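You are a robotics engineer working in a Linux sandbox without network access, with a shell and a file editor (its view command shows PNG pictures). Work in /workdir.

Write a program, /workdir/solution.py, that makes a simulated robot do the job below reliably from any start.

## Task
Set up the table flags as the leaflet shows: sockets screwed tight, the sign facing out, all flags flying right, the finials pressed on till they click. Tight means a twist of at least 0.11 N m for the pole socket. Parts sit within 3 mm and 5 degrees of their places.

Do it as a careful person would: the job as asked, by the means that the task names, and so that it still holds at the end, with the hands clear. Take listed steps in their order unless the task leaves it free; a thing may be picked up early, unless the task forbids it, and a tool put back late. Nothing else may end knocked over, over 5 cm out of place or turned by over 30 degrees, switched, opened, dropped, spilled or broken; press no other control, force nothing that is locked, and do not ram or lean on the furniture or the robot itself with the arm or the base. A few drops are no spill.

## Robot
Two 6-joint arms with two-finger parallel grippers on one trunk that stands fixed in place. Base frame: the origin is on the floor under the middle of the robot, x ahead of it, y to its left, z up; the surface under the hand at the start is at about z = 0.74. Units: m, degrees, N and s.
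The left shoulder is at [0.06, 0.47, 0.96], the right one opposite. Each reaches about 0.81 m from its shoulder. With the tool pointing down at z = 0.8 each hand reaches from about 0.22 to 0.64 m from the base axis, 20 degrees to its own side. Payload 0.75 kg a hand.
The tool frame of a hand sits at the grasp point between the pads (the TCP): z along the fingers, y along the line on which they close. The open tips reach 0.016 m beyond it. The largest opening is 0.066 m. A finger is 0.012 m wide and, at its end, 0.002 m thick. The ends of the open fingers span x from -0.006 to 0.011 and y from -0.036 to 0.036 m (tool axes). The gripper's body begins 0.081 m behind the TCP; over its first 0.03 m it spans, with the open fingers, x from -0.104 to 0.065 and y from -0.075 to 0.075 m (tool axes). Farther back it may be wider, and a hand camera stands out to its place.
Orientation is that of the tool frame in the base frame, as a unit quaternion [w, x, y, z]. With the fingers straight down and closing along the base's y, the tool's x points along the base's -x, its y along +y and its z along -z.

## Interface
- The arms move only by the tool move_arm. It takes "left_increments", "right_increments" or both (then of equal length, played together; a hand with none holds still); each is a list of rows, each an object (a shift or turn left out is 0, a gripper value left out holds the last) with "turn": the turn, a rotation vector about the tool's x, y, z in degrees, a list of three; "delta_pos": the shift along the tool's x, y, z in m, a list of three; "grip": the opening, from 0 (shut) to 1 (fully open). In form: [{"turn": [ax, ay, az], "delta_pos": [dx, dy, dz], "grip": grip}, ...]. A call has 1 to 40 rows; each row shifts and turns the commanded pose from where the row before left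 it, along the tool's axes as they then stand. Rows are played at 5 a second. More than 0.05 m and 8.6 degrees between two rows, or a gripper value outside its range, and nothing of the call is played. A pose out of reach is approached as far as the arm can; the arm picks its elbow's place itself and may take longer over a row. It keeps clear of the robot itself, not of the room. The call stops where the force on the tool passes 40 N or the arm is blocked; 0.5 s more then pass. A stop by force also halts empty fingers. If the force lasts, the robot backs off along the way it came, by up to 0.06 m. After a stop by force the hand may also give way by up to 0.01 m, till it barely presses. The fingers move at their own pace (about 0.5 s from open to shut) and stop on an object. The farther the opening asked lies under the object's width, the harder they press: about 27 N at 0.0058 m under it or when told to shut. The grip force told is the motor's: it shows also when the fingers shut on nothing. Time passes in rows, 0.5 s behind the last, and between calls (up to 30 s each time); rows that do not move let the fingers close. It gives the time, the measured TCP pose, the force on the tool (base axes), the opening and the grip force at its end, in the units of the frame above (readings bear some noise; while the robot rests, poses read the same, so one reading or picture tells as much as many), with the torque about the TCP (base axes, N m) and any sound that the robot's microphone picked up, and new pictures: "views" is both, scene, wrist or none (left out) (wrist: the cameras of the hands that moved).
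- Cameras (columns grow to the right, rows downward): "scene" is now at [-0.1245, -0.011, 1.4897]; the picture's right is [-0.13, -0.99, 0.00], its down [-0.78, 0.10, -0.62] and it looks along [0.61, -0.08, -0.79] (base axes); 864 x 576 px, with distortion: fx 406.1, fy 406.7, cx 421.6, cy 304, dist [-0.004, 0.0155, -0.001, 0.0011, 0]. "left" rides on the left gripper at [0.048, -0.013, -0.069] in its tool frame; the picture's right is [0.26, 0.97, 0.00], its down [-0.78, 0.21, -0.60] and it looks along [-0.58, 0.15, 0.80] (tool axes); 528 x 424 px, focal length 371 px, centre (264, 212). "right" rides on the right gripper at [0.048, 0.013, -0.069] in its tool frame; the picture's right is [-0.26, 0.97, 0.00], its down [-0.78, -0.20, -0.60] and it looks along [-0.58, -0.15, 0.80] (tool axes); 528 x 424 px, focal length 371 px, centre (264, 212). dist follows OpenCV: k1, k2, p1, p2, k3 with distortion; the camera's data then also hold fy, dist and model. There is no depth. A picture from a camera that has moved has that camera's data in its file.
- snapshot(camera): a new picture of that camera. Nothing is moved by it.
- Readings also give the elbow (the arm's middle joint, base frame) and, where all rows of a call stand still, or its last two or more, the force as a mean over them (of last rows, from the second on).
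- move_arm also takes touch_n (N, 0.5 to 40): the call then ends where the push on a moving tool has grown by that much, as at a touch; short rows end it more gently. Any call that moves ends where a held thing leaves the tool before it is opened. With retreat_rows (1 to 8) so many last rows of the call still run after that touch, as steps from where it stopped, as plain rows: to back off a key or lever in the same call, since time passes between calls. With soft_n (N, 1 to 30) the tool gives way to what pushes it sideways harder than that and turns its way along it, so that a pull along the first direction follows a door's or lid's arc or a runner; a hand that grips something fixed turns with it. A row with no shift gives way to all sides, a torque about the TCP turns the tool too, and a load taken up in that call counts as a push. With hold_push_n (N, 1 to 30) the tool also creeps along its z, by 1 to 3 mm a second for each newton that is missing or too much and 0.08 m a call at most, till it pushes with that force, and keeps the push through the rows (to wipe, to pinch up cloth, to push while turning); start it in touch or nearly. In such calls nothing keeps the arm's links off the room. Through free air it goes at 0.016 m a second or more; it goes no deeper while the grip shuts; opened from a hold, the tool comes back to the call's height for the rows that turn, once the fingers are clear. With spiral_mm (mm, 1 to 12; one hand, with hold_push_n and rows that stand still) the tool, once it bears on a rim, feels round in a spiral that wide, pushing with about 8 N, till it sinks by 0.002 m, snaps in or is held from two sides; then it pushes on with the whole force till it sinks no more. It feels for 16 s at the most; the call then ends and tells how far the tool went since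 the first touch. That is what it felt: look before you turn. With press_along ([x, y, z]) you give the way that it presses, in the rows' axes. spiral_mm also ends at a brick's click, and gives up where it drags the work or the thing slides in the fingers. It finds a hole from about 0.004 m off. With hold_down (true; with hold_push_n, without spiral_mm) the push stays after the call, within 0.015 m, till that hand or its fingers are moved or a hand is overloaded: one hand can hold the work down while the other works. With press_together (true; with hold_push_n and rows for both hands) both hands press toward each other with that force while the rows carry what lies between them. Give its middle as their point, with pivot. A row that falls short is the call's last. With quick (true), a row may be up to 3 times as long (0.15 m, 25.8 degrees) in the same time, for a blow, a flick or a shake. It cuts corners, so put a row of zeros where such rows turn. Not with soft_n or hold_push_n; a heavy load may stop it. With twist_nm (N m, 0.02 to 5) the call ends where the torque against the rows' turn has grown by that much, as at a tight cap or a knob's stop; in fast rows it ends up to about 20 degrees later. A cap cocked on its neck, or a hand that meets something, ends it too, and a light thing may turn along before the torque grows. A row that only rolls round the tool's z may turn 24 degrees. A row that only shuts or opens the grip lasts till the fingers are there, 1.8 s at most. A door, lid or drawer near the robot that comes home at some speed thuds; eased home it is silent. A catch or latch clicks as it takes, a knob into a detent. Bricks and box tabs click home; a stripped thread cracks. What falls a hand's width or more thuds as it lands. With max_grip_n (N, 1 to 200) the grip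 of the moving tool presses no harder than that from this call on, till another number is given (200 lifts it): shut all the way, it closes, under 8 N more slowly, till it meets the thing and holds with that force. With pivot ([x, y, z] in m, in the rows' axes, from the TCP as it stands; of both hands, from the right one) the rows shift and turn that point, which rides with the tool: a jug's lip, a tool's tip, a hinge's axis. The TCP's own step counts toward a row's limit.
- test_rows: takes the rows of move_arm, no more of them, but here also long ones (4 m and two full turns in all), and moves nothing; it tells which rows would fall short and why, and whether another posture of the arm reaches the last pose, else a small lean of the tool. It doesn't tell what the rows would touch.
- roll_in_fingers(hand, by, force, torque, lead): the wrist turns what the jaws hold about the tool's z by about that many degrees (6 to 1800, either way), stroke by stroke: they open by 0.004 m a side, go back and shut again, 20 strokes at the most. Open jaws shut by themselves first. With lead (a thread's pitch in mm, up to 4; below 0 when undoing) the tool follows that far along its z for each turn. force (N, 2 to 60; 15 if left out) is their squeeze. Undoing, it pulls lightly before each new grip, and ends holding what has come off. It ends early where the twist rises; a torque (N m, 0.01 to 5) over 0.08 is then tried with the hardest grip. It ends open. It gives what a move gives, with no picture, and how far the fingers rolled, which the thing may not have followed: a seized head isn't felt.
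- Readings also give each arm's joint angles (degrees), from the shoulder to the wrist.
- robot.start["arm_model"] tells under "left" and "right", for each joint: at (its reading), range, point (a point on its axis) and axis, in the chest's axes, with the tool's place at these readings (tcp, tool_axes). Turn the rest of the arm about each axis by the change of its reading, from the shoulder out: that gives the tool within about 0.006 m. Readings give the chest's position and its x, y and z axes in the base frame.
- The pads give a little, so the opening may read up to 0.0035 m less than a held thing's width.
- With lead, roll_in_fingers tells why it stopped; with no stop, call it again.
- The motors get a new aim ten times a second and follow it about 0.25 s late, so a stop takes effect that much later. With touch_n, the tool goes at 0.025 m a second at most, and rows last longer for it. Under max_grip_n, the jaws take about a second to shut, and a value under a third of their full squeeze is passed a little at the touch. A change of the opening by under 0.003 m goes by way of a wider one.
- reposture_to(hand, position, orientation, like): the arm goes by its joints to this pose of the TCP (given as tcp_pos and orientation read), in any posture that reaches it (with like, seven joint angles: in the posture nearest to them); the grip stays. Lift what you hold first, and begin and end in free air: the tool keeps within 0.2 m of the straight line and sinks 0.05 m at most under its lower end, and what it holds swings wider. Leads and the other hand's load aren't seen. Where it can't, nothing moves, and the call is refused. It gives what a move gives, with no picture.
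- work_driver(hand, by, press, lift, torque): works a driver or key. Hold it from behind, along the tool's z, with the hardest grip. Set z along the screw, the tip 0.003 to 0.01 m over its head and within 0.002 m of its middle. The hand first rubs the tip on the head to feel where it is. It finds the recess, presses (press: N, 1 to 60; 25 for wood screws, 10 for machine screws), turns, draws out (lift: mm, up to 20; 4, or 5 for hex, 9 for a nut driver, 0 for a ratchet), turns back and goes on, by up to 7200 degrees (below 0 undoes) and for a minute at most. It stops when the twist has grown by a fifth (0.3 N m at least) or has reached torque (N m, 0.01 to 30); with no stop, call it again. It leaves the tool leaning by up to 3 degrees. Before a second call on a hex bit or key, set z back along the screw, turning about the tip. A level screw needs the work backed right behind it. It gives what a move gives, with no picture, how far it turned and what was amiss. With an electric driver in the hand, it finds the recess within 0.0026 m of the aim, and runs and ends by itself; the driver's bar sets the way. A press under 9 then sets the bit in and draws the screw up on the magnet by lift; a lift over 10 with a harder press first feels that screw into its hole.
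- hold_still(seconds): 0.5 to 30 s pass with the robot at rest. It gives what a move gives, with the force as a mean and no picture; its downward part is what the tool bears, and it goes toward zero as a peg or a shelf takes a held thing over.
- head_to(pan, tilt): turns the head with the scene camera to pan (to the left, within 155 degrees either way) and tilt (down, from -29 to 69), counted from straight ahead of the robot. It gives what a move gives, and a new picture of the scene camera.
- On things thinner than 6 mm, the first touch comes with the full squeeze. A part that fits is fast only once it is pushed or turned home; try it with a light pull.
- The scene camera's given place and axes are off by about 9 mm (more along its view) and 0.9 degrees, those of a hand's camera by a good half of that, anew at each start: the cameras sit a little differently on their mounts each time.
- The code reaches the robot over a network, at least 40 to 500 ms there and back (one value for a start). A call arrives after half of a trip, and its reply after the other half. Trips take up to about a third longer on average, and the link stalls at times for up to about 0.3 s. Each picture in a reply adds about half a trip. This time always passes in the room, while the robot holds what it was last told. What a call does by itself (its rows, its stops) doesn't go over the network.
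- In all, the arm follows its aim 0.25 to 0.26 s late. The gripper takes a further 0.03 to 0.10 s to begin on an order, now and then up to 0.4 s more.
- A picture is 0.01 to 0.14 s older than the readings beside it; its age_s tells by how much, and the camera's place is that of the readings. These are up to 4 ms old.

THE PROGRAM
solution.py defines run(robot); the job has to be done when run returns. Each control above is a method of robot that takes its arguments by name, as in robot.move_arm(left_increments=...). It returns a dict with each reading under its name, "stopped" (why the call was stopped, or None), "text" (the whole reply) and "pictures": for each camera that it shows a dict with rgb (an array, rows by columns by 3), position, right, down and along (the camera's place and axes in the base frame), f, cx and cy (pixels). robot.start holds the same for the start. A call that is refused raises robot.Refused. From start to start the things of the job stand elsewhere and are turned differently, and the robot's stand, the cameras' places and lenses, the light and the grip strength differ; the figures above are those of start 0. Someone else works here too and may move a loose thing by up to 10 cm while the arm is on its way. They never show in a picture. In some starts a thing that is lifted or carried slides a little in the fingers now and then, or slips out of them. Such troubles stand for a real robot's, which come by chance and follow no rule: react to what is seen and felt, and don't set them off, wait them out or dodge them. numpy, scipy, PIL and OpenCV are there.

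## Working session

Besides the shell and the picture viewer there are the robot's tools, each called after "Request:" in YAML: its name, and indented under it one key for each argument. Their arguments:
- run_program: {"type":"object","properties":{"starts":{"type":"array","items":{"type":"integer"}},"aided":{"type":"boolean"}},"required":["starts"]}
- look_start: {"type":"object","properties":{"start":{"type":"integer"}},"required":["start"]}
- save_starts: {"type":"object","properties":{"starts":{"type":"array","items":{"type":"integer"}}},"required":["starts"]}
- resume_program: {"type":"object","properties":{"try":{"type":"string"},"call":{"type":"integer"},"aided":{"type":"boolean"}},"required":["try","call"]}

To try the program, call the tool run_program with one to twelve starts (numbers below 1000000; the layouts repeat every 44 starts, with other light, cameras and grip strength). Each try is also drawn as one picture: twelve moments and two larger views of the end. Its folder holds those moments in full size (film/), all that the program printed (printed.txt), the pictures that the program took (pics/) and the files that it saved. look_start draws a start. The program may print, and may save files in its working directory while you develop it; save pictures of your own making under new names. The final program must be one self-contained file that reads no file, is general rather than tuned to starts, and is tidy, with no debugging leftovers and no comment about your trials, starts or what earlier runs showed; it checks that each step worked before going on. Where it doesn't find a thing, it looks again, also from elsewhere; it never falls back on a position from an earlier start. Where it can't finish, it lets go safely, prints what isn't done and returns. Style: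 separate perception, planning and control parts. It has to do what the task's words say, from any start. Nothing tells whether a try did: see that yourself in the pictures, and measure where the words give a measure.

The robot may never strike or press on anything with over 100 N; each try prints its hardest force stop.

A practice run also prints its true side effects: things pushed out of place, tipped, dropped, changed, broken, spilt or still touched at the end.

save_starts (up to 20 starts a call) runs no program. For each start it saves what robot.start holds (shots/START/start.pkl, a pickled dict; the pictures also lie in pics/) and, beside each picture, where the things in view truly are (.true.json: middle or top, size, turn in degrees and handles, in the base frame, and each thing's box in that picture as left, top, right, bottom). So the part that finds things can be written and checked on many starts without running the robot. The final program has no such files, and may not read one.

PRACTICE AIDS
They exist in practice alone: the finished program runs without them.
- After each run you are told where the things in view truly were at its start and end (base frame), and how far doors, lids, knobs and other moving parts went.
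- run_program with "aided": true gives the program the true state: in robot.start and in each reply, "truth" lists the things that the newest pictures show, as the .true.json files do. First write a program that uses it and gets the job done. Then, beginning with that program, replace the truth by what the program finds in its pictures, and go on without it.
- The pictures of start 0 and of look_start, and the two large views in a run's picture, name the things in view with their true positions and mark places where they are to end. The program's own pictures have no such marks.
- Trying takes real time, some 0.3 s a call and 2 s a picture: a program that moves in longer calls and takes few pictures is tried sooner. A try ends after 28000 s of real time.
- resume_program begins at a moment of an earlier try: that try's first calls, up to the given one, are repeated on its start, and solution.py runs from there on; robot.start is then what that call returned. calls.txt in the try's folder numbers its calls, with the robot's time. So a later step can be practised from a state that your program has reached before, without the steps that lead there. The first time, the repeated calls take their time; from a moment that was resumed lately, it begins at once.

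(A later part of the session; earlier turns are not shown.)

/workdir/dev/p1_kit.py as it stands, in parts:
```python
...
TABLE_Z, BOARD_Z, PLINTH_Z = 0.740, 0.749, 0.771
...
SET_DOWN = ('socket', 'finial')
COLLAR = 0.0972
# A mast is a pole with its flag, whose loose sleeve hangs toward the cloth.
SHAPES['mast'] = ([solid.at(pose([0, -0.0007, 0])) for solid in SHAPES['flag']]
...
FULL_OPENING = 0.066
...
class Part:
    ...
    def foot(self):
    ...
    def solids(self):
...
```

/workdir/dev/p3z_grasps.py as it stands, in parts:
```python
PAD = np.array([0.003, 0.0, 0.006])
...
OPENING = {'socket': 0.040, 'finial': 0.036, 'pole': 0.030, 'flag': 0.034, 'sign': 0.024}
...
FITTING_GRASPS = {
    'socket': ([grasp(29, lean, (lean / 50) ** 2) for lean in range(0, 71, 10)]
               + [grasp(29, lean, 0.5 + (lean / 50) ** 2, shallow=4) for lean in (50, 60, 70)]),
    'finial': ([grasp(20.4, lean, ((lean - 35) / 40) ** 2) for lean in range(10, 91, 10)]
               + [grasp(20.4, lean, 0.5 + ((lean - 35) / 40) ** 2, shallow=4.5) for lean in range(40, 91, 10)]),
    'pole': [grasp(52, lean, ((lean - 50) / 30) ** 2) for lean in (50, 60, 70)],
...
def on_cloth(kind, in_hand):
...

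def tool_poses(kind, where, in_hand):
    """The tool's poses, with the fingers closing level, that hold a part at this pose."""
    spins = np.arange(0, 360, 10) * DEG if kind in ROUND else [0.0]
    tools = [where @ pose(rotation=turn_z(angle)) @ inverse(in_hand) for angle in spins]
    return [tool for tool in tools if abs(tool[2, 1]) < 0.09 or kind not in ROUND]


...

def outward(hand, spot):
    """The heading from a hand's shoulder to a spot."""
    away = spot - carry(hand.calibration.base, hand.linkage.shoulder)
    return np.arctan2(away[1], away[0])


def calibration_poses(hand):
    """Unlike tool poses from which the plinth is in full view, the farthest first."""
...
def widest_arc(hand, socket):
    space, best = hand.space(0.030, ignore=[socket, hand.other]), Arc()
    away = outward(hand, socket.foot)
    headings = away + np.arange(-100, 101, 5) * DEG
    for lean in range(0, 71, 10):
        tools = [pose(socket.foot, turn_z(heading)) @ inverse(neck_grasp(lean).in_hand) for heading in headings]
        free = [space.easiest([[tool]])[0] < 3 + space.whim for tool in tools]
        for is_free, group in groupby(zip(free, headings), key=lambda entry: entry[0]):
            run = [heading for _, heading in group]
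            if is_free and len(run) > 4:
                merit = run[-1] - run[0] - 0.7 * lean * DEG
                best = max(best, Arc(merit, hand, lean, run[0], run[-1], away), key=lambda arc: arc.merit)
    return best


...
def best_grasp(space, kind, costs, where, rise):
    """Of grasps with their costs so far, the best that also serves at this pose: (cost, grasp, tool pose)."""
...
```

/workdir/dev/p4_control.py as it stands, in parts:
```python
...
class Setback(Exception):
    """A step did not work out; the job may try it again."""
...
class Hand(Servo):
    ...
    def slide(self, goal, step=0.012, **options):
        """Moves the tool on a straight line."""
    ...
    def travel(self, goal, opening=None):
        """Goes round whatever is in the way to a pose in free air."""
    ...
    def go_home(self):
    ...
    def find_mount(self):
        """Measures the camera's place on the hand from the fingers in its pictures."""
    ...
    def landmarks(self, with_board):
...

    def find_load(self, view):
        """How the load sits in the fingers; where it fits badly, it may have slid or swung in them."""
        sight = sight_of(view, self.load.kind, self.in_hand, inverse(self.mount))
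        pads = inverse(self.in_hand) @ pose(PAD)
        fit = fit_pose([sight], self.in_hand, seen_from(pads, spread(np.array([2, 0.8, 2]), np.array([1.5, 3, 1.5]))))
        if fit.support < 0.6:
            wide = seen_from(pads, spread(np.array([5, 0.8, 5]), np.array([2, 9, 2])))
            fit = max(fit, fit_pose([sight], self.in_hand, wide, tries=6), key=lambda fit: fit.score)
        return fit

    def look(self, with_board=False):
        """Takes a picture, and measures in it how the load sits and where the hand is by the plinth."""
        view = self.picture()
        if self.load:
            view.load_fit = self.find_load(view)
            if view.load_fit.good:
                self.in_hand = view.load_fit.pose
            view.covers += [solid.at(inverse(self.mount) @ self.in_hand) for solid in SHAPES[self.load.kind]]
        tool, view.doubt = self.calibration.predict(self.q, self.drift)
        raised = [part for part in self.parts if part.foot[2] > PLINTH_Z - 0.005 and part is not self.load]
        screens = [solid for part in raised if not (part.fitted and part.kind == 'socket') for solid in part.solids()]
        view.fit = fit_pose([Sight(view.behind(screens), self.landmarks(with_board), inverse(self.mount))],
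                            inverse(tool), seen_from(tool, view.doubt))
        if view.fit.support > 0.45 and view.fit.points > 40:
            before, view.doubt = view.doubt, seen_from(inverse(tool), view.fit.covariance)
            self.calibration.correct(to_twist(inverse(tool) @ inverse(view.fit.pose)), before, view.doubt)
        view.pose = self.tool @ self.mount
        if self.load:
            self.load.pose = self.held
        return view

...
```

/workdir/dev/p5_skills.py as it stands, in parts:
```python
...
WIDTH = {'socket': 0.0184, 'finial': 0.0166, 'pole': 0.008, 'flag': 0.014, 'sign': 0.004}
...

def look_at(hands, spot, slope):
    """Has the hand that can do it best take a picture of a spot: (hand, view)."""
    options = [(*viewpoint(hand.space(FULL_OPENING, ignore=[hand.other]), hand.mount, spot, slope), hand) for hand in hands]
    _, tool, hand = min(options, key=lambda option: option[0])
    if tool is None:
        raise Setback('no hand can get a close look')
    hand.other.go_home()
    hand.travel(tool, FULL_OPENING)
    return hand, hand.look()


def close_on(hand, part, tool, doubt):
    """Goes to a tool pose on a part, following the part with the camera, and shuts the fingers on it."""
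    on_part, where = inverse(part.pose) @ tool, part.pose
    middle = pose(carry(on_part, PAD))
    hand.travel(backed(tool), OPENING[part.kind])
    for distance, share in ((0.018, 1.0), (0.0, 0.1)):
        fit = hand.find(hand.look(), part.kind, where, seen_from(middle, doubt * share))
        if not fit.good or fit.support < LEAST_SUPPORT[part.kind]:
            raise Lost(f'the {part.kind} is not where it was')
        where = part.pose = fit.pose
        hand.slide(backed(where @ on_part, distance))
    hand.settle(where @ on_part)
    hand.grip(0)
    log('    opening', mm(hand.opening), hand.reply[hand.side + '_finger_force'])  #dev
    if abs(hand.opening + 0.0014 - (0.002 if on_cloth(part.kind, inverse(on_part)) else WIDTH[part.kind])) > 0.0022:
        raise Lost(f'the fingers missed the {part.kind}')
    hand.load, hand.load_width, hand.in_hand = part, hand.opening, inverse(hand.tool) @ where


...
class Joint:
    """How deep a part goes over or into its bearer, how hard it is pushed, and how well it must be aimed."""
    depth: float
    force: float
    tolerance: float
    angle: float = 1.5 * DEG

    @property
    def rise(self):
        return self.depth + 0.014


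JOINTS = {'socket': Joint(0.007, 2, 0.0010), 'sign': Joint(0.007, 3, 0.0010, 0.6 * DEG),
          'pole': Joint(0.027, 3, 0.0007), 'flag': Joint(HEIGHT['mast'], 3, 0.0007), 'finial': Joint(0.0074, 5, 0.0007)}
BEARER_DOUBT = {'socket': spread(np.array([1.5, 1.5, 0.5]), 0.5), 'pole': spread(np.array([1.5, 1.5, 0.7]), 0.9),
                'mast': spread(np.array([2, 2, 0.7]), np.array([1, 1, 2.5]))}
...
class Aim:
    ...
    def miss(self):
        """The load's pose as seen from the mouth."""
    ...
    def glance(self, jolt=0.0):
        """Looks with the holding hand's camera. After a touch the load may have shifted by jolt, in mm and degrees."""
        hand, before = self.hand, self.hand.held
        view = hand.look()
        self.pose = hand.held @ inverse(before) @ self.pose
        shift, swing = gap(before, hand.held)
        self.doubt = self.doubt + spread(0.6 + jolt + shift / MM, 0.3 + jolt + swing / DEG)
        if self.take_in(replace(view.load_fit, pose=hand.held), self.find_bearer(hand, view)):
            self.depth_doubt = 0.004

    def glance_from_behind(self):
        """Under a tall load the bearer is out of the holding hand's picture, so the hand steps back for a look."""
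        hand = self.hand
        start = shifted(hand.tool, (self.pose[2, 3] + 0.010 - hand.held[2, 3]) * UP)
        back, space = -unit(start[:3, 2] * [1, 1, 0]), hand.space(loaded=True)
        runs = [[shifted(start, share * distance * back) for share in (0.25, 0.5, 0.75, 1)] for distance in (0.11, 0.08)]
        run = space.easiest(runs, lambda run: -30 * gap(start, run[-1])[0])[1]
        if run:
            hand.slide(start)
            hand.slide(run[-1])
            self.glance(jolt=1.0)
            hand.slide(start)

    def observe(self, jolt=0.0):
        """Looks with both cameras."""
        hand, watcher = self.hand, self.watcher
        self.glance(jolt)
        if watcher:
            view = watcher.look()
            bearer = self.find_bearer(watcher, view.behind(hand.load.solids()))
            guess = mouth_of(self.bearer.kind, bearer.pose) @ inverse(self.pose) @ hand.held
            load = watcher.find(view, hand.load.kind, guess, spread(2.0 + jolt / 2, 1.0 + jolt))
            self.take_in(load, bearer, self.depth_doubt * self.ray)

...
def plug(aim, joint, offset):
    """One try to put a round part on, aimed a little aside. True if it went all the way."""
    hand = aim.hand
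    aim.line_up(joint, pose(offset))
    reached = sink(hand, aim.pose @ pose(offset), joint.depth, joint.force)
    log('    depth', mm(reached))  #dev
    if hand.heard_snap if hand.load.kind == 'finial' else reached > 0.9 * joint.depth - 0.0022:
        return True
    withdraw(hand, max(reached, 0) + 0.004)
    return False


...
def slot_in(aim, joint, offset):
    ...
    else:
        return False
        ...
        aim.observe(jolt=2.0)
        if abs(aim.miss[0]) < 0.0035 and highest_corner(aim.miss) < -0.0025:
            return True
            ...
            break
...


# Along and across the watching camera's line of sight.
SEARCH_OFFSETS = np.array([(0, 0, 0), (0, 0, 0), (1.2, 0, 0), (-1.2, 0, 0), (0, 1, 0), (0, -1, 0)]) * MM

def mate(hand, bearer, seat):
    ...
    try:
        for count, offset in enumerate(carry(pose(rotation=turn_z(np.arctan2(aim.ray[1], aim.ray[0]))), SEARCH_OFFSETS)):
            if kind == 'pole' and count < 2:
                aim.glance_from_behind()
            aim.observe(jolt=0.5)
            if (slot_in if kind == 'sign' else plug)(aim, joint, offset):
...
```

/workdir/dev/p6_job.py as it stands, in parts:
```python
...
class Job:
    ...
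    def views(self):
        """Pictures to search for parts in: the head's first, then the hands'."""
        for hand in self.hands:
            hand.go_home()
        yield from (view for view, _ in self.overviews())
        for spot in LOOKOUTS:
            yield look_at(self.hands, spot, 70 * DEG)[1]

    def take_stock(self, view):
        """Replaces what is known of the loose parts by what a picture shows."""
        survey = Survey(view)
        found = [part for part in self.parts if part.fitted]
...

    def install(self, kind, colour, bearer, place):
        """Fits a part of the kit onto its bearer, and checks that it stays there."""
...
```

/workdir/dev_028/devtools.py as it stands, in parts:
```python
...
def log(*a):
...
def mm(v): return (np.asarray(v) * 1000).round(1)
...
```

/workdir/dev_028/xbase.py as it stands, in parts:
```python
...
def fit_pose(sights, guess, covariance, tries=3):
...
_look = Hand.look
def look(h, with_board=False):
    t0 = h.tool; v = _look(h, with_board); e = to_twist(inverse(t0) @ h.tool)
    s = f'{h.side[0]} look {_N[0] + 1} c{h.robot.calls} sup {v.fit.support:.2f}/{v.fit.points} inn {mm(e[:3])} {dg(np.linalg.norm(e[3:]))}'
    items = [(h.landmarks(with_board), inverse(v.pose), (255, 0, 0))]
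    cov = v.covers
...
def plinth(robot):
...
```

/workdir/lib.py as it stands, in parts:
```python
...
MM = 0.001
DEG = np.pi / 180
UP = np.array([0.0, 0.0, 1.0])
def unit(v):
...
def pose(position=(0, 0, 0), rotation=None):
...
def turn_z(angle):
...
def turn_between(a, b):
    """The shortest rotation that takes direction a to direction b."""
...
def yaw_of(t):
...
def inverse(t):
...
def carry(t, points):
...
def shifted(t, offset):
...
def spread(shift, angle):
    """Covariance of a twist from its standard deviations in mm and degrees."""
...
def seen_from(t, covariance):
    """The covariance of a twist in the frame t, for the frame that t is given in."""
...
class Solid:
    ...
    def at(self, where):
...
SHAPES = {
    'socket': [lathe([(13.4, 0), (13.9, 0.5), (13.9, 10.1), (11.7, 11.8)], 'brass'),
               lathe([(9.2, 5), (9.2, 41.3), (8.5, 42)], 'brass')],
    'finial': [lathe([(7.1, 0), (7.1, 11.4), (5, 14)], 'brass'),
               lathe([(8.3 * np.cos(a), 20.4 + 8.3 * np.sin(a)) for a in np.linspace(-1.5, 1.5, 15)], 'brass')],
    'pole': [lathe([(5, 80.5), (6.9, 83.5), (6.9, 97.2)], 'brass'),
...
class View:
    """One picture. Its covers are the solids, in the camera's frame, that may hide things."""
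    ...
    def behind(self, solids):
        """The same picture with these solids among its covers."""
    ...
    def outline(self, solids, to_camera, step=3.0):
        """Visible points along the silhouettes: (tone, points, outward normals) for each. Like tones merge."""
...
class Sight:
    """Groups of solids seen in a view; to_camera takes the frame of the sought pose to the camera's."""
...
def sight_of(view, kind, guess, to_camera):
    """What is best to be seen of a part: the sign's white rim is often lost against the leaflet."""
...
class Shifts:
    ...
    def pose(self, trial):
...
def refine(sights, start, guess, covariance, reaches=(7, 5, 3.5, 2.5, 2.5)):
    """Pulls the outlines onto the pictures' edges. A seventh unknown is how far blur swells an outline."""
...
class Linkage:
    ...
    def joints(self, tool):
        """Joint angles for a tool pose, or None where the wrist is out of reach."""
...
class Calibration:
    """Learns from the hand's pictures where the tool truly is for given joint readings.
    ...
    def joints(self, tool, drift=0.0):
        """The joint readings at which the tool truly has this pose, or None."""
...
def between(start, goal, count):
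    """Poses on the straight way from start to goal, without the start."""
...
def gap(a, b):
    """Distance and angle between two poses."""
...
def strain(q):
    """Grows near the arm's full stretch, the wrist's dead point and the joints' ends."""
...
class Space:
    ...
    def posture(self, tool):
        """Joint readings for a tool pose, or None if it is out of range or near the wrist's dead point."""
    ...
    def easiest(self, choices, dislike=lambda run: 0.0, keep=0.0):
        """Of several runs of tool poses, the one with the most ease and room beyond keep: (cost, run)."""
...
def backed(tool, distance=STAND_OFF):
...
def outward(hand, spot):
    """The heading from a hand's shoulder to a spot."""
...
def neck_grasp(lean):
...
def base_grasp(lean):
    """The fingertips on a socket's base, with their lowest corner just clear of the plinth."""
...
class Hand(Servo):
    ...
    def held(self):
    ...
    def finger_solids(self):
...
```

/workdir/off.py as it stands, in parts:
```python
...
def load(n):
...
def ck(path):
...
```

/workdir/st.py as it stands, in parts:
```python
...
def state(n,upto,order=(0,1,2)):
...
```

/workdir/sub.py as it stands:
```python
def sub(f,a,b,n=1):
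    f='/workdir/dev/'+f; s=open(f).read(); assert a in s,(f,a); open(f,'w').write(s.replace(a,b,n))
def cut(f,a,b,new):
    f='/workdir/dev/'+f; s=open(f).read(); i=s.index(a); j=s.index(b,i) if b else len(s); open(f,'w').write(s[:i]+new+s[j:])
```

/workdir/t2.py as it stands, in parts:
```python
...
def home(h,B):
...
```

View /workdir/v/a.png

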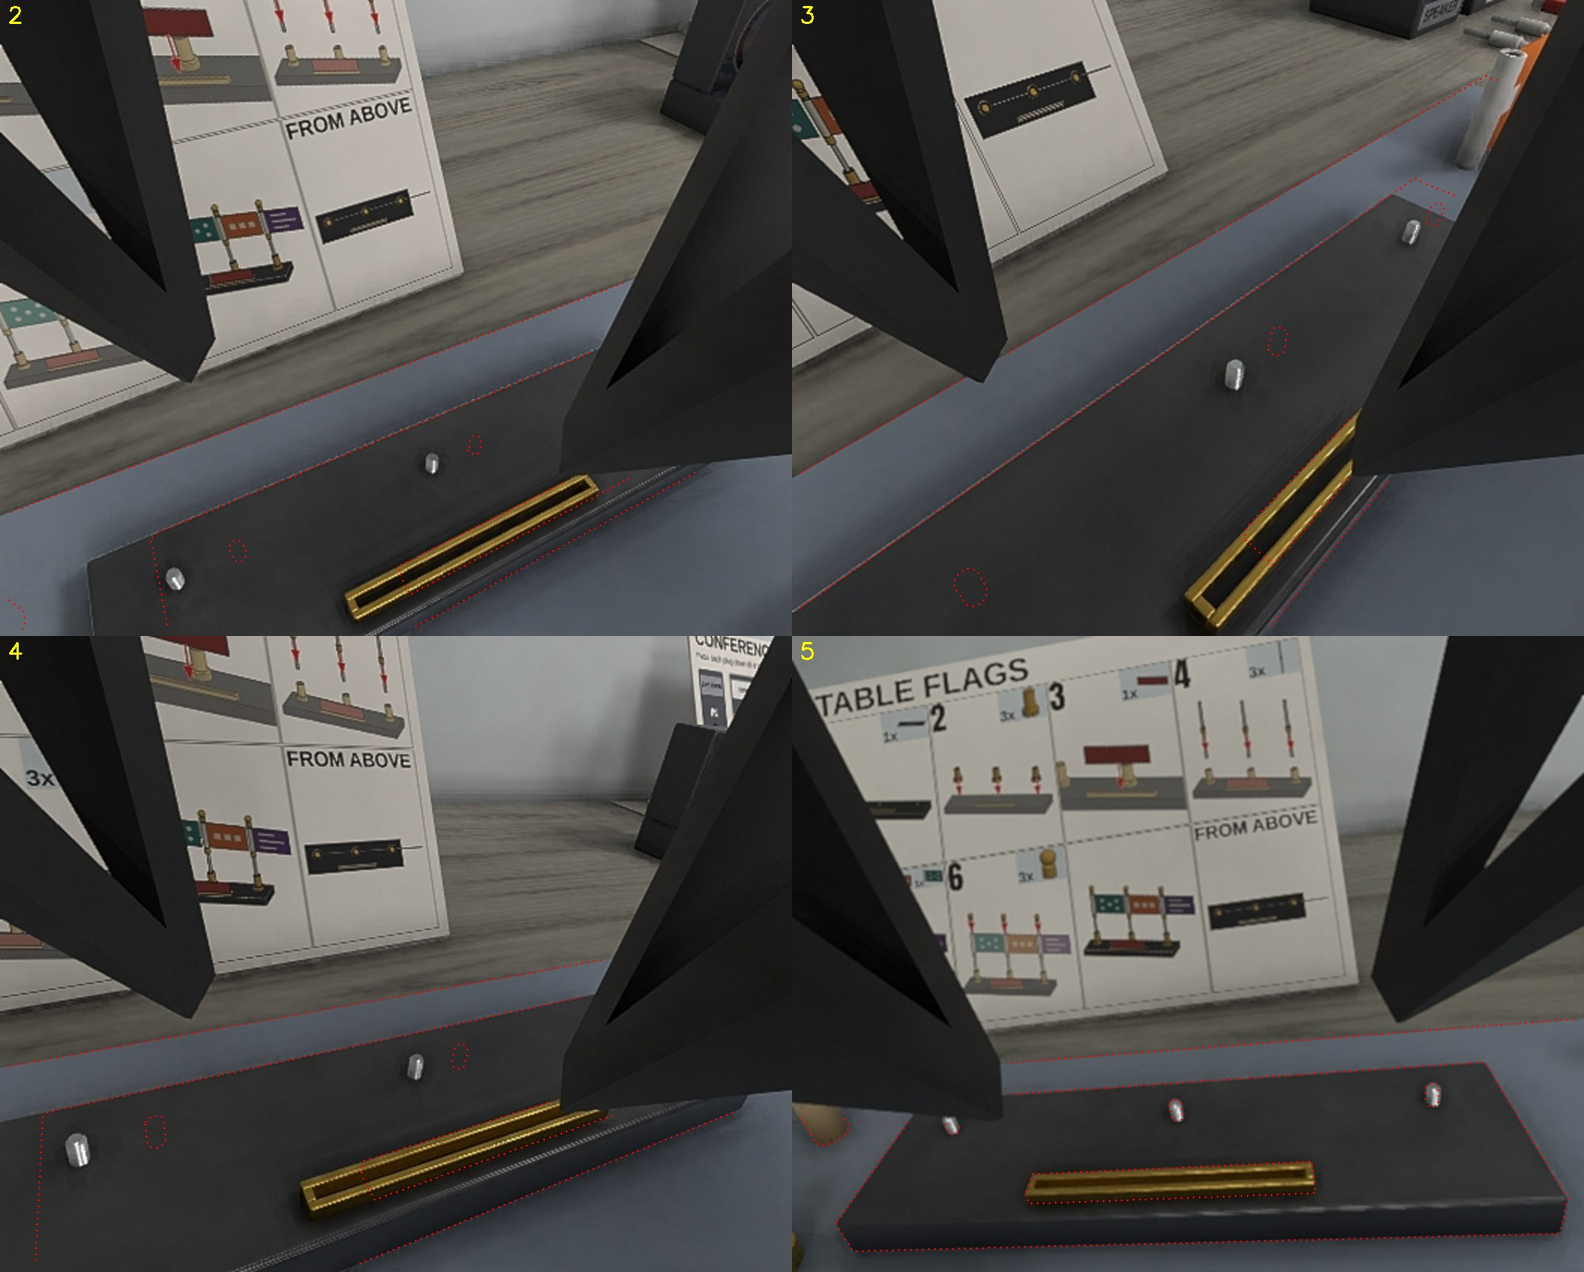

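```bash
cd /workdir; cat > t.py <<'EOF'
import glob,re,numpy as np,collections
D=collections.defaultdict(list);S=collections.defaultdict(list)
for d in sorted(glob.glob('runs/028_*')+glob.glob('runs/031_*')):
    last=None
    for l in open(d+'/dev.txt'):
        if l.startswith('    depth'): last=float(l.split()[1])
        if l.startswith('  seated'):
            k=l.split()[1]; v=[float(x) for x in re.findall(r'-?\d+\.\d*',l)]
            S[k].append(v); D[k].append(last)
for k in D:
    print(k,len(D[k]),np.sort(D[k])[[0,1,2,len(D[k])//2,-3,-2,-1]])
    print(np.sort(np.array(S[k]),0)[[0,1,2,-3,-2,-1]].T)
EOF
python3 t.py; grep -h -B1 "seated sign" runs/031*/dev.txt runs/028*/dev.txt | grep find | cut -c1-130;  for f in runs/031*/dev.txt runs/028*/dev.txt; do grep -B4 "seated sign" $f | grep "aim step" | tail -1 | cut -c1-130; done
```

```text
socket 57 [ 5.4  5.7  5.7  6.5  7.1  7.3 12. ]
[[-7.3 -1.4 -1.4  0.1  0.1  0.6]
 [-3.7 -3.5 -1.3  2.5  2.5  2.6]
 [-2.8  0.   0.5  2.4  2.8  3.6]
 [-0.8 -0.6 -0.6  0.5  0.6  0.9]
 [-1.2 -1.2 -1.1 -0.1 -0.1  0.1]
 [-0.6 -0.5 -0.3  0.2  0.4  0.6]]
sign 18 [6.2 6.2 6.3 6.6 6.9 6.9 6.9]
[[-0.2 -0.2 -0.2  0.5  0.6  0.6]
 [-1.2 -1.2 -1.1  0.2  0.7  0.9]
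 [-1.9 -0.8 -0.7 -0.1 -0.1  3.2]
 [-0.2 -0.1 -0.1  0.1  0.1  0.2]
 [-0.2 -0.1 -0.1  0.2  0.2  0.3]
 [-0.2 -0.1 -0.1  0.2  0.3  0.3]]
pole 48 [25.4 25.8 26.1 27.  29.7 30.7 32.5]
[[-2.  -1.6 -1.5  0.5  0.6  0.9]
 [-0.9 -0.9 -0.7  1.4  1.7  2.8]
 [-1.  -0.9 -0.9  0.8  0.8  1.3]
 [-1.9 -1.7 -1.6  0.4  0.5  0.5]
 [-1.2 -1.2 -1.1 -0.1  0.   0.1]
 [-0.3 -0.2 -0.2  0.3  0.3  0.3]]
flag 46 [81.5 81.6 81.8 82.7 83.4 83.5 83.8]
[[-3.7 -2.5 -2.3  0.9  1.   4. ]
 [-8.7 -8.6 -8.6  2.5  2.6  3.1]
 [-2.1 -1.2 -0.9  5.8  6.1  6.4]
 [-0.8 -0.7 -0.6  3.   3.   3.4]
 [-2.9 -2.  -1.1  0.   0.1  0.7]
 [-4.4 -4.3 -3.9  2.9  4.1  5.4]]
finial 43 [0.2 6.5 6.7 7.7 8.6 8.7 9.7]
[[-4.1 -4.  -4.  -0.8 -0.7 -0.5]
 [-0.8 -0.7 -0.5  3.5  4.   5.1]
 [-0.8 -0.6 -0.5  1.7  1.7  1.9]
 [-1.4 -1.2 -1.1  0.4  0.5  1.2]
 [-1.7 -1.2 -1.2  0.5  0.6  0.7]
 [-0.5 -0.4 -0.3  0.4  0.5  0.6]]
    find sign 0.21/94 moved [-0.1 -0.  -2.9] c [ 29.9  -0.  786.1] tilt 0.1 T [ 29   5 780] -90 90
    find sign 0.98/93 moved [ 0.  -0.9 -1.1] c [ 30.   -0.9 787.9] tilt 0.1 T [ 26  -3 788] -91 0
    find sign 0.97/95 moved [-0.2 -0.8 -1.4] c [ 29.8  -0.8 787.6] tilt 0.1 T [ 28  -1 788] -91 0
    find sign 0.16/85 moved [ 0.1 -0.   2.2] c [ 30.1  -0.  791.2] tilt 0.1 T [ 37   1 779] -90 68
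    find sign 0.98/104 moved [ 0.1 -0.7 -1.3] c [ 30.1  -0.7 787.7] tilt 0.1 T [ 29  -1 788] -90 0
    find sign 0.98/96 moved [-0.2 -0.6 -1.1] c [ 29.8  -0.6 787.9] tilt 0.2 T [ 28  -2 788] -90 0
    find sign 0.99/98 moved [ 0.1  0.1 -1.4] c [ 30.1   0.1 787.6] tilt 0.1 T [ 30  -1 788] -90 0
    find sign 0.99/94 moved [ 0.2 -1.2 -1.7] c [ 30.2  -1.2 787.3] tilt 0.0 T [ 28  -1 788] -90 0
    find sign 0.99/94 moved [ 0.6  0.2 -1.6] c [ 30.7   0.2 787.4] tilt 0.3 T [ 29   1 788] -90 0
    find sign 0.98/95 moved [-0.1 -1.  -1.2] c [ 29.9  -0.9 787.8] tilt 0.2 T [ 29  -2 788] -90 0
    find sign 0.98/92 moved [ 0.  -0.7 -1.6] c [ 30.   -0.7 787.4] tilt 0.1 T [ 28  -1 788] -90 0
    find sign 0.99/115 moved [ 0.6  0.7 -1.3] c [ 30.7   0.7 787.7] tilt 0.3 T [ 27   1 788] -89 0
    find sign 0.98/93 moved [ 0.1 -1.1 -1.5] c [ 30.1  -1.1 787.5] tilt 0.1 T [ 29  -1 788] -90 0
    find sign 0.99/108 moved [ 0.4  0.9 -1.5] c [ 30.4   0.8 787.5] tilt 0.2 T [ 28   3 788] -91 0
    find sign 0.99/80 moved [-0.  -1.2 -1.5] c [ 30.   -1.2 787.5] tilt 0.1 T [ 28   0 788] -90 0
    find sign 0.98/91 moved [-0.2 -0.9 -1.8] c [ 29.8  -0.9 787.2] tilt 0.2 T [ 28  -2 788] -90 0
    find sign 0.98/94 moved [-0.  -0.2 -1.5] c [ 30.   -0.2 787.5] tilt 0.1 T [ 32  -3 788] -91 0
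    find sign 0.99/95 moved [ 0.5 -0.9 -1.7] c [ 30.5  -0.9 787.3] tilt 0.2 T [ 27  -2 788] -90 0
    aim step [-0.5 -1.9 -0.1] [-4.2  0.6 -0.9] miss [ 2.7  2.9 -3.1] [ 0.3 -1.8 -0. ] sd [0.6 0.3 0.4]
    aim step [ 0.   0.3 -0.4] [-0.4  0.1 -0.1] miss [-0.6 -0.6 -6.9] [-0.1 -0.2 -0.1] sd [0.6 0.3 0.4]
    aim step [-0.1 -0.4 -0.1] [ 0.1  0.1 -0.1] miss [-1.6 -0.7 -6.1] [ 0.3 -0.3  0.1] sd [0.4 0.2 0.4]
    aim step [-5.8 -1.8  7.9] [ 3.3 -1.2  2.6] miss [  2.8  -2.9 -10.7] [0.5 0.1 0.1] sd [0.7 0.6 0.4]
    aim step [ 0.  -0.  -0.2] [-0.   0.  -0.1] miss [ 0.2 -0.4 -7.2] [ 0.1 -1.   0.1] sd [0.4 0.2 0.3]
    aim step [-0.5 -2.9  1.8] [0.3 0.  0. ] miss [-0.2 -1.  -6.6] [-0.1 -0.4 -0.1] sd [0.7 0.3 0.3]
    aim step [-0.2  0.4  1.2] [-0.2 -0.1 -0. ] miss [ 0.6  0.2 -7.6] [-0.1 -0.5 -0.3] sd [0.6 0.3 0.3]
    aim step [-0.2  0.1  1.4] [-0.  -0.2 -0. ] miss [-0.7 -1.6 -7. ] [-0.2 -0.1 -0. ] sd [0.7 0.3 0.3]
    aim step [ 0.1 -1.3 -0.1] [ 0.2 -0.1  0. ] miss [-0.   0.4 -6.9] [-0.2 -0.2  0.1] sd [0.7 0.3 0.4]
    aim step [-0.3 -3.5  1.1] [0.9 0.1 0.1] miss [-0.4 -0.9 -5.7] [-0.2 -0.3  0. ] sd [0.7 0.3 0.3]
    aim step [-0.8 -3.7  0.5] [ 0.6  0.8 -0.1] miss [ 0.1 -0.3 -6.2] [ 0.3 -1.2  0.3] sd [0.6 0.3 0.3]
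    aim step [-0.9  0.6  0.8] [ 0.9 -0.5  0.8] miss [ 0.2  1.1 -3.7] [ 0.  -0.5  0.1] sd [0.5 0.2 0.3]
    aim step [-0.4 -0.8  1.5] [ 0.6  0.1 -0.1] miss [-0.3 -1.2 -6.6] [-0.  -0.3  0.2] sd [0.6 0.3 0.3]
    aim step [-0.1 -0.4  0.3] [-0.3 -0.1 -0.1] miss [-0.1  0.9 -6.9] [ 0.1 -0.6 -0.4] sd [0.3 0.2 0.3]
    aim step [-0.4 -2.   2. ] [-0.  -0.2 -0. ] miss [ 0.2 -1.1 -7.2] [-0.  -0.5 -0.3] sd [0.7 0.3 0.4]
    aim step [-0.4 -2.7  0.3] [ 0.5  0.4 -0.1] miss [-1.4 -0.7 -5.2] [ 0.1 -0.5  0.1] sd [0.6 0.3 0.3]
    aim step [-0.4 -0.4 -0.2] [-0.1  0.2 -0.3] miss [-0.5 -0.8 -6.7] [ 0.5 -0.7  0.4] sd [0.4 0.2 0.3]
    aim step [ 0.2 -0.3  1. ] [ 0.3  0.2 -0.2] miss [-0.6 -0.3 -7. ] [ 0.5 -0.8  0.5] sd [0.3 0.2 0.2]
```

```bash
cd /workdir; cp -r dev dev_031; cat > t.py <<'EOF'
from off import *
job,B=ck('031_start86/ck_4_295.pkl')
s=job.fitted['socket',1]; h=job.hands[1]
space=h.space(0.030, ignore=[s,h.other]); away=outward(h,s.foot)
for lean in range(20,71,10):
    print(lean)
    for name,f in (('neck',lambda t:t@inverse(neck_grasp(lean).in_hand)),('back',lambda t:backed(t@inverse(neck_grasp(lean).in_hand))),('base',lambda t:t@inverse(base_grasp(lean).in_hand))):
        row=[]
        for d in range(-60,61,10):
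            t=f(pose(s.foot,turn_z(away+d*DEG))); q=space.posture(t)
            row.append('  -      ' if q is None else '%4.1f/%3.0f '%(strain(q),q[4]/DEG))
        print(' ',name,''.join(row))
EOF
python3 t.py; grep -B12 -A6 "depth 0.2" runs/031*/dev.txt runs/028*/dev.txt | grep -B14 -A3 seated | cut -c1-170 | tail -20
```

```text
20
  neck   -        -        -        -        -        -        -        -        -        -        -        -        -      
  back   -        -        -        -        -        -        -        -        -        -        -        -        -      
  base   -        -        -        -        -        -        -        -        -        -        -        -        -      
30
  neck   -        -        -        -        -        -       1.4/ 53   -        -        -        -        -        -      
  back   -        -        -       1.4/ 63  0.5/ 55  0.2/ 51  0.1/ 49  0.2/ 51  0.5/ 56  1.7/ 64   -        -        -      
  base   -        -        -        -        -        -       1.0/ 50   -        -        -        -        -        -      
40
  neck   -        -        -       0.6/ 47  0.1/ 38  0.0/ 32  0.0/ 30  0.0/ 33  0.2/ 39  0.6/ 48   -        -        -      
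  back   -        -       0.5/ 56  0.1/ 45  0.0/ 36  0.0/ 30  0.0/ 27  0.0/ 30  0.0/ 37  0.1/ 46  0.6/ 58   -        -      
  base   -        -        -       0.4/ 45  0.1/ 36  0.0/ 30  0.0/ 28  0.0/ 30  0.1/ 37  0.5/ 46   -        -        -      
50
  neck   -        -       0.5/ 49  0.1/ 36  0.2/ 25  0.9/ 16  1.5/ 11  0.8/ 17  0.2/ 26  0.1/ 38  0.6/ 50   -        -      
  back   -       0.9/ 63  0.2/ 48  0.1/ 36  0.3/ 24  1.2/ 14   -       1.1/ 15  0.2/ 26  0.1/ 37  0.1/ 50  1.2/ 65   -      
  base   -        -       0.5/ 48  0.1/ 35  0.3/ 24  1.2/ 14   -       1.0/ 15  0.2/ 25  0.1/ 36   -        -        -      
60
  neck   -        -       0.3/ 46  0.3/ 34  0.5/ 23  2.0/ 12   -       1.8/ 13  0.5/ 24  0.2/ 35  0.3/ 47   -        -      
  back   -       0.4/ 61  0.2/ 47  0.3/ 35  0.5/ 25  2.3/ 15   -       1.9/ 16  0.4/ 26  0.3/ 37  0.2/ 49  0.6/ 62   -      
  base   -        -       0.3/ 45  0.3/ 34  0.6/ 23  2.2/ 13   -       1.9/ 14  0.5/ 24  0.3/ 35  0.3/ 47   -        -      
70
  neck   -        -       0.3/ 48  0.5/ 38  1.1/ 30  3.3/ 24   -       2.8/ 25  1.0/ 31  0.4/ 39   -        -        -      
  back   -        -       0.3/ 51  0.6/ 42  1.6/ 35  3.7/ 30   -       3.2/ 30  1.3/ 35  0.5/ 43  0.3/ 52   -        -      
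  base   -        -        -       0.5/ 39  1.3/ 31  3.5/ 26   -       3.0/ 27  1.1/ 32  0.5/ 40   -        -        -      
runs/031_start85/dev.txt-    find mast 0.39/196 moved [-1.3  3.5  1. ] c [ 70.   71.6 917.5] tilt 2.6 T [114  94 926] -37 3
runs/031_start85/dev.txt-    find finial 0.96/17 moved [-1.3  0.3  0.2] c [ 75.6 121.9 983.7] tilt 2.5 T [ 74 124 983] -79 2
runs/031_start85/dev.txt-    aim step [ 1.   0.  -0.4] [-0.   0.2 -0. ] miss [ 0.1 -0.3  2.7] [  -0.1   -0.  -109.7] sd [0.3 0.2 0.3]
runs/031_start85/dev.txt-l look 366 c1594 sup 0.00/0 inn [ 0.3 -0.  -0.2] 0.1 held 0.91/51 pad [-0.7  2.9 11.3] c [ 72.9 122.3 983.8] tilt 3.2 T [ 73 124 983] -79 2
runs/031_start85/dev.txt-    find mast 0.57/197 moved [-4.1  4.1  3. ] c [ 72.8  72.2 919.4] tilt 1.9 T [113  94 926] -37 3
runs/031_start85/dev.txt-    aim step [-1.5  0.5  1.3] [-0.1 -0.2  0. ] miss [ 0.9 -0.2  1.6] [  -0.3    0.3 -109.7] sd [0.7 0.2 0.4]
runs/031_start85/dev.txt-r look 367 c1595 sup 0.00/0 inn [0. 0. 0.] 0.0
runs/031_start85/dev.txt-    find mast 0.37/189 moved [3.6 0.2 0.1] c [ 78.4  68.  916.4] tilt 2.5 T [113  94 926] -37 3
runs/031_start85/dev.txt-    find finial 0.82/18 moved [-6.6  2.7  2.6] c [ 74.2 120.6 984.5] tilt 2.4 T [ 73 124 983] -79 2
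runs/031_start85/dev.txt-    aim step [ 5.2  0.1 -2.5] [-0.   0.9  0. ] miss [-4.5 -0.3  3.7] [   0.6   -0.3 -109.7] sd [0.3 0.2 0.3]
runs/031_start85/dev.txt-      sink 0.0 [-1.3 -0.8 -0.2] [-9.5  7.4 -0.5]
runs/031_start85/dev.txt:    depth 0.2
runs/031_start85/dev.txt-l look 368 c1600 sup 0.00/0 inn [ 0.   0.1 -0.1] 0.0
runs/031_start85/dev.txt-    find finial 0.91/76 moved [-0.5  5.  -0.1] c [ 73.6 123.8 973.7] tilt 1.1 T [ 73 125 973] -76 2
runs/031_start85/dev.txt-  seated finial [-0.5  5.1  0.7] [-1.   0.5  0.2]
runs/031_start85/dev.txt-STEP setting the right flag right 1600 2740.9
runs/031_start85/dev.txt-r look 369 c1606 sup 0.68/277 inn [ 0.8 -0.2 -0.2] 0.2
runs/031_start85/dev.txt-    find flag 0.79/234 moved [-1.5 -3.3 -2.8] c [  68.3 -185.9  912.5] tilt 3.1 T [  69 -178  915] -94 3
```

```bash
cd /workdir; cat > t.py <<'EOF'
from sub import *
# 1. what the pads allow
sub('p3z_grasps.py','''def tool_poses(kind, where, in_hand):''','''def held_flat(kind, in_hand):
    return kind == 'sign' or on_cloth(kind, in_hand)


def centred(kind, in_hand):
    """The nearest pose in the hand that the two flat pads allow."""
    normal, axis, spot = in_hand[:3, 0], in_hand[:3, 2], carry(inverse(in_hand), PAD)
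    if held_flat(kind, in_hand):
        swing, spot = turn_between(normal, [0, np.sign(normal[1]), 0]), spot * [0, 1, 1]
    elif kind == 'finial':
        swing, spot = np.eye(3), BALL * UP
    else:
        swing, spot = turn_between(axis, unit(axis * [1, 0, 1])), spot * UP
    return pose(carry(in_hand, spot) * [1, 0, 1], swing @ in_hand[:3, :3]) @ pose(-spot)


def tool_poses(kind, where, in_hand):''')
sub('p1_kit.py','COLLAR = 0.0972\n','COLLAR, BALL = 0.0972, 0.0204\n')
cut('p4_control.py','    def find_load(self, view):','    def look(self','''    def find_load(self, view):
        """How the load sits in the fingers; where it fits badly, it may have slid or swung in them.

        A flat thing is seen edge on, which tells no more than the pads do.
        """
        kind = self.load.kind
        guess = centred(kind, self.in_hand)
        sight, pads = sight_of(view, kind, guess, inverse(self.mount)), inverse(guess) @ pose(PAD)
        if held_flat(kind, guess):
            doubt = seen_from(pads, spread(np.array([4, 0.3, 4]), np.array([0.4, 4, 0.4])))
            return replace(fit_pose([sight], guess, doubt), pose=guess, covariance=doubt)
        fit = fit_pose([sight], guess, seen_from(pads, spread(np.array([2, 0.8, 2]), np.array([1.5, 3, 1.5]))))
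        if fit.support < 0.6:
            wide = seen_from(pads, spread(np.array([5, 0.8, 5]), np.array([2, 9, 2])))
            fit = max(fit, fit_pose([sight], guess, wide, tries=6), key=lambda fit: fit.score)
        return fit

    def find_plinth(self, view, tool, afresh):
        """Fits the board's frame as seen from the tool. Afresh, the long edges may match far along themselves."""
        raised = [part for part in self.parts if part.foot[2] > PLINTH_Z - 0.005 and part is not self.load]
        screens = [solid for part in raised if not (part.fitted and part.kind == 'socket') for solid in part.solids()]
        sights = [Sight(view.behind(screens), self.landmarks(with_board=afresh), inverse(self.mount))]
        guess, doubt = inverse(tool), seen_from(tool, view.doubt)
        fit = fit_pose(sights, guess, doubt)
        slid = [fit.pose @ pose([0, y, 0]) for y in np.arange(-0.044, 0.045, 0.004) if afresh]
        return max([fit] + [refine(sights, start, guess, doubt) for start in slid], key=lambda fit: fit.score)

''')
cut('p4_control.py','        raised = [part for part in self.parts if part.foot[2] > PLINTH_Z - 0.005 and part is not self.load]\n        screens = [solid for part in raised if not (part.fitted and part.kind == \'socket\') for solid in part.solids()]\n        view.fit','        if view.fit.support > 0.45 and','        view.fit = self.find_plinth(view, tool, afresh)\n')
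sub('p4_control.py','def look(self, with_board=False):','def look(self, afresh=False):')
sub('p5_skills.py','''hand.load, hand.load_width, hand.in_hand = part, hand.opening, inverse(hand.tool) @ where''','''hand.load, hand.load_width, hand.in_hand = part, hand.opening, centred(part.kind, inverse(hand.tool) @ where)''')
# 2. calibration
sub('p5_skills.py','''def look_at(hands, spot, slope):''','''def calibrate(hand):
    """Learns anew how an arm bends, from pictures of the plinth."""
    hand.other.go_home()
    hand.calibration, supports = Calibration(hand.linkage, hand.calibration.base), []
    for tool in calibration_poses(hand):
        hand.travel(tool, FULL_OPENING)
        supports.append(hand.look(afresh=True).fit.support)
    hand.go_home()
    if sum(supports) < 3 * (0.77 - 0.08 * hand.whim):
        raise Setback(f'the {hand.side} hand does not find its bearings')


def look_at(hands, spot, slope):''')
cut('p6_job.py','''        for hand in self.hands:
            hand.slide(shifted(hand.tool, max(0, hand.home''','    def install(','''        for hand in self.hands:
            with suppress(Setback):
                hand.slide(shifted(hand.tool, max(0, hand.home[2, 3] - hand.tool[2, 3]) * UP), step=0.03)
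        self.take_stock(next(self.views()))
        for hand in self.hands:
            hand.find_mount()
            calibrate(hand)

''')
# 3. acceptance
sub('p5_skills.py','''    @property
    def rise(self):
        return self.depth + 0.014
''','''    @property
    def rise(self):
        return self.depth + 0.014

    def is_home(self, reached):
        """A part that sinks too deep has gone down beside its bearer."""
        return 0.9 * self.depth - 0.0022 < reached < self.depth + min(0.0045, 0.35 * self.depth)
''')
sub('p5_skills.py',"else reached > 0.9 * joint.depth - 0.0022:","else joint.is_home(reached):")
sub('p5_skills.py',"abs(aim.miss[0]) < 0.0035","abs(aim.miss[0]) < 0.0024")
# 5. arcs
sub('p3z_grasps.py','''        tools = [pose(socket.foot, turn_z(heading)) @ inverse(neck_grasp(lean).in_hand) for heading in headings]
        free = [space.easiest([[tool]])[0] < 3 + space.whim for tool in tools]
        for is_free, group in groupby(zip(free, headings), key=lambda entry: entry[0]):
            run = [heading for _, heading in group]
            if is_free and len(run) > 4:
''','''        for is_free, group in groupby(headings, key=partial(free, lean)):
            run = list(group)
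            if is_free and len(run) > 4:
''')
sub('p3z_grasps.py','''    headings = away + np.arange(-100, 101, 5) * DEG
''','''    headings = away + np.arange(-100, 101, 5) * DEG

    def free(lean, heading):
        neck, base = (pose(socket.foot, turn_z(heading)) @ inverse(hold(lean).in_hand) for hold in (neck_grasp, base_grasp))
        return space.posture(base) is not None and space.easiest([[neck, backed(neck)]])[0] < 3 + space.whim

''')
EOF
python3 t.py; sed -i 's/def look(h, with_board=False):/def look(h, afresh=False):/; s/v = _look(h, with_board)/v = _look(h, afresh)/; s/h.landmarks(with_board)/h.landmarks(afresh)/' dev/xbase.py; ./build.sh; cat > t.py <<'EOF'
from st import *
for n in (10,21,25,15,7,2,0,19,12,1,3,5,43,6,14,8):
    out=[]
    for k in range(3):
        hands,part,seat,rise,parts=state(n,('socket',k)); part.pose=seat
        a=max((widest_arc(h,part) for h in hands),key=lambda a:a.merit)
        out.append('%s lean %d %d..%d'%(a.hand.side[0],a.lean,round((a.low-a.outward)/DEG),round((a.high-a.outward)/DEG)) if a.hand else 'NONE')
    print(n,out)
EOF
python3 t.py
```

```text
10 ['r lean 0 -100..100', 'l lean 0 -100..100', 'l lean 0 -100..100']
21 ['r lean 0 -100..100', 'r lean 0 -100..100', 'r lean 20 -80..80']
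25 ['r lean 0 -100..100', 'r lean 0 -100..100', 'l lean 10 -75..75']
15 ['r lean 0 -100..100', 'r lean 0 -100..100', 'l lean 0 -100..100']
7 ['r lean 0 -100..100', 'l lean 30 -70..70', 'l lean 0 -100..100']
2 ['r lean 0 -100..100', 'l lean 0 -100..100', 'l lean 0 -100..95']
0 ['r lean 0 -100..100', 'r lean 0 -100..100', 'r lean 30 -60..60']
19 ['r lean 0 -100..100', 'r lean 0 -100..100', 'l lean 20 -40..50']
12 ['r lean 0 -100..100', 'r lean 30 -70..70', 'l lean 10 -75..75']
1 ['r lean 0 -100..100', 'l lean 40 -55..55', 'l lean 0 -100..95']
3 ['r lean 20 -80..80', 'l lean 30 -70..70', 'l lean 10 -100..100']
5 ['r lean 0 -100..100', 'r lean 20 -85..85', 'r lean 40 -45..45']
43 ['r lean 0 -100..100', 'r lean 30 -65..65', 'l lean 40 -10..45']
6 ['r lean 0 -100..100', 'r lean 40 -55..55', 'l lean 20 -45..45']
14 ['r lean 20 -75..75', 'l lean 40 -35..35', 'l lean 10 -60..60']
8 ['r lean 30 -65..65', 'r lean 40 -35..35', 'l lean 40 -15..40']
```

```bash
cd /workdir; cat > t.py <<'EOF'
from sub import *
sub('p3z_grasps.py','''def outward(hand, spot):''','''def side_step(space, view, mount, start, bearer):
    """A short level way after which the hand's camera, covered as in the view, sees a bearer's top; None if it does already."""
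    def seen(tool):
        to_camera = inverse(tool @ mount)
        rims = [points for _, points, _ in view.outline(bearer.solids(), to_camera)]
        return min(1.0, sum((cdist(points, [carry(to_camera, bearer.top)]) < 0.045).sum() for points in rims) / 45)

    if seen(start) > 0.6:
        return None
    axes = turn_z(yaw_of(start))
    runs = [between(start, shifted(start, axes @ [-back, aside, 0]), 4)
            for back, aside in product((0.0, 0.025, 0.05, 0.08, 0.11), (0.0, -0.02, 0.02, -0.04, 0.04))]
    runs = [run for run in runs if seen(run[-1]) > 0.4]
    return space.easiest(runs, lambda run: 15 * gap(start, run[-1])[0] - 6 * seen(run[-1]))[1]


def outward(hand, spot):''')
cut('p5_skills.py','''    def glance_from_behind(self):''','''    def observe(self''','''    def glance_round_load(self):
        """Where the load hides the bearer from its own hand's camera, the hand steps aside for a look."""
        hand, view = self.hand, self.glance(jolt=0.5)
        start = shifted(hand.tool, (self.pose[2, 3] + 0.010 - hand.held[2, 3]) * UP)
        run = side_step(hand.space(loaded=True), view, hand.mount, start, self.bearer)
        if run:
            log('    side step', mm(run[-1][:3, 3] - start[:3, 3]))  #dev
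            hand.slide(start)
            hand.slide(run[-1])
            self.glance(jolt=1.0)
            hand.slide(start)

''')
sub('p5_skills.py','''            self.depth_doubt = 0.004
''','''            self.depth_doubt = 0.004
        return view
''')
sub('p5_skills.py','''            if kind == 'pole' and count < 2:
                aim.glance_from_behind()
''','''            if kind in ('pole', 'flag') and count < 2:
                aim.glance_round_load()
''')
sub('p5_skills.py','''np.array([(0, 0, 0), (0, 0, 0), (1.2, 0, 0), (-1.2, 0, 0), (0, 1, 0), (0, -1, 0)]) * MM''',
 '''np.array([(0, 0, 0), (0, 0, 0), (1.3, 0, 0), (-1.3, 0, 0), (2.6, 0, 0), (-2.6, 0, 0), (0, 1.1, 0),
                           (0, -1.1, 0)]) * MM''')
EOF
python3 t.py; ./build.sh; cat > t.py <<'EOF'
from st import *
for n in (10,21,0,19,1,5,43,6,14,8):
  for kind in ('pole','flag'):
    out=[]
    for k in range(3):
        hands,part,seat,rise,parts=state(n,(kind,k))
        best=min(((best_grasp(h.space(OPENING[kind],ignore=[part,h.other]),kind,dict.fromkeys(FITTING_GRASPS[kind],0.0),seat,rise),h) for h in hands),key=lambda e:e[0][0])
        (cost,hold,tool),h=best
        h.load,h.in_hand=part,hold.in_hand; h.opening=WIDTH[kind]
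        bearer=[p for p in parts if p.fitted and p.kind=={'pole':'socket','flag':'pole'}[kind]][k]
        start=shifted(tool,(JOINTS[kind].depth+0.010)*UP); h.q=h.calibration.joints(start)
        v=View(h.robot.start['pictures'][h.side]); v.covers=[s.at(inverse(h.mount)) for s in h.finger_solids()]+[s.at(inverse(h.mount)@h.in_hand) for s in SHAPES[kind]]
        run=side_step(h.space(loaded=True),v,h.mount,start,bearer)
        def seen(tool):
            c=inverse(tool@h.mount); return sum((cdist(p,[carry(c,bearer.top)])<0.045).sum() for _,p,_ in v.outline(bearer.solids(),c))
        out.append('%s pad %s seen %d -> %s'%(h.side[0],(carry(inverse(hold.in_hand),PAD)*1000).round()[2],seen(start),run and ((turn_z(-yaw_of(start))@(run[-1][:3,3]-start[:3,3])*1000).round()[:2].tolist(),int(seen(run[-1])))))
    print(n,kind,out)
EOF
python3 t.py
```

```text
10 pole ['l pad 52.0 seen 0 -> ([-25.0, -40.0], 44)', 'l pad 52.0 seen 0 -> ([-80.0, 20.0], 56)', 'r pad 52.0 seen 0 -> ([-25.0, 40.0], 44)']
10 flag ['r pad 60.0 seen 12 -> ([-25.0, -40.0], 44)', 'l pad 30.0 seen 39 -> None', 'l pad 30.0 seen 38 -> None']
21 pole ['r pad 52.0 seen 0 -> ([-25.0, 40.0], 46)', 'r pad 52.0 seen 0 -> ([-25.0, 40.0], 46)', 'l pad 52.0 seen 0 -> ([-50.0, -40.0], 64)']
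21 flag ['r pad 30.0 seen 41 -> None', 'r pad 60.0 seen 5 -> ([-25.0, -40.0], 46)', 'l pad 30.0 seen 37 -> None']
0 pole ['r pad 52.0 seen 0 -> ([-50.0, 40.0], 62)', 'r pad 52.0 seen 0 -> ([-80.0, -20.0], 55)', 'l pad 52.0 seen 0 -> ([-50.0, -40.0], 62)']
0 flag ['r pad 30.0 seen 37 -> None', 'r pad 60.0 seen 0 -> ([-50.0, -20.0], 56)', 'l pad 30.0 seen 24 -> ([0.0, -40.0], 53)']
19 pole ['r pad 52.0 seen 0 -> ([-80.0, -20.0], 52)', 'r pad 52.0 seen 0 -> ([-80.0, -20.0], 53)', 'r pad 52.0 seen 0 -> ([-50.0, 40.0], 59)']
19 flag ['r pad 30.0 seen 35 -> None', 'r pad 60.0 seen 0 -> ([-50.0, -20.0], 57)', 'l pad 30.0 seen 35 -> None']
1 pole ['r pad 52.0 seen 0 -> ([-80.0, -20.0], 50)', 'l pad 52.0 seen 0 -> ([-50.0, -40.0], 60)', 'l pad 52.0 seen 0 -> ([-80.0, 20.0], 53)']
1 flag ['r pad 60.0 seen 0 -> ([-50.0, -20.0], 56)', 'l pad 30.0 seen 34 -> None', 'l pad 30.0 seen 33 -> None']
5 pole ['r pad 52.0 seen 0 -> ([-80.0, -20.0], 54)', 'r pad 52.0 seen 0 -> ([-50.0, 40.0], 58)', 'l pad 52.0 seen 0 -> ([-50.0, -40.0], 62)']
5 flag ['r pad 30.0 seen 24 -> ([-50.0, -20.0], 58)', 'r pad 60.0 seen 0 -> ([-25.0, 40.0], 20)', 'l pad 35.0 seen 0 -> ([-25.0, -40.0], 49)']
43 pole ['r pad 52.0 seen 0 -> ([-80.0, -20.0], 55)', 'r pad 52.0 seen 0 -> ([-50.0, 40.0], 60)', 'r pad 52.0 seen 0 -> ([-50.0, 40.0], 61)']
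43 flag ['r pad 60.0 seen 0 -> ([-50.0, -20.0], 56)', 'r pad 60.0 seen 0 -> ([-110.0, -20.0], 27)', 'l pad 35.0 seen 0 -> ([-25.0, -40.0], 50)']
6 pole ['r pad 52.0 seen 0 -> ([-80.0, -20.0], 56)', 'r pad 52.0 seen 0 -> ([-25.0, 40.0], 44)', 'l pad 52.0 seen 0 -> ([-50.0, -40.0], 60)']
6 flag ['r pad 60.0 seen 0 -> ([-80.0, -20.0], 51)', 'l pad 30.0 seen 26 -> ([-50.0, -20.0], 57)', 'l pad 30.0 seen 23 -> ([0.0, -40.0], 52)']
14 pole ['r pad 52.0 seen 0 -> ([-50.0, 40.0], 64)', 'r pad 52.0 seen 0 -> ([-25.0, 40.0], 44)', 'l pad 52.0 seen 0 -> ([-50.0, -40.0], 60)']
14 flag ['r pad 60.0 seen 0 -> None', 'l pad 30.0 seen 25 -> ([-25.0, -40.0], 71)', 'l pad 30.0 seen 22 -> ([-0.0, -40.0], 51)']
8 pole ['r pad 52.0 seen 0 -> ([-80.0, -20.0], 56)', 'r pad 52.0 seen 0 -> ([-25.0, 40.0], 44)', 'l pad 52.0 seen 0 -> ([-25.0, -40.0], 48)']
8 flag ['r pad 62.0 seen 0 -> ([-110.0, -20.0], 51)', 'l pad 35.0 seen 10 -> ([-50.0, -40.0], 64)', 'l pad 30.0 seen 34 -> None']
```

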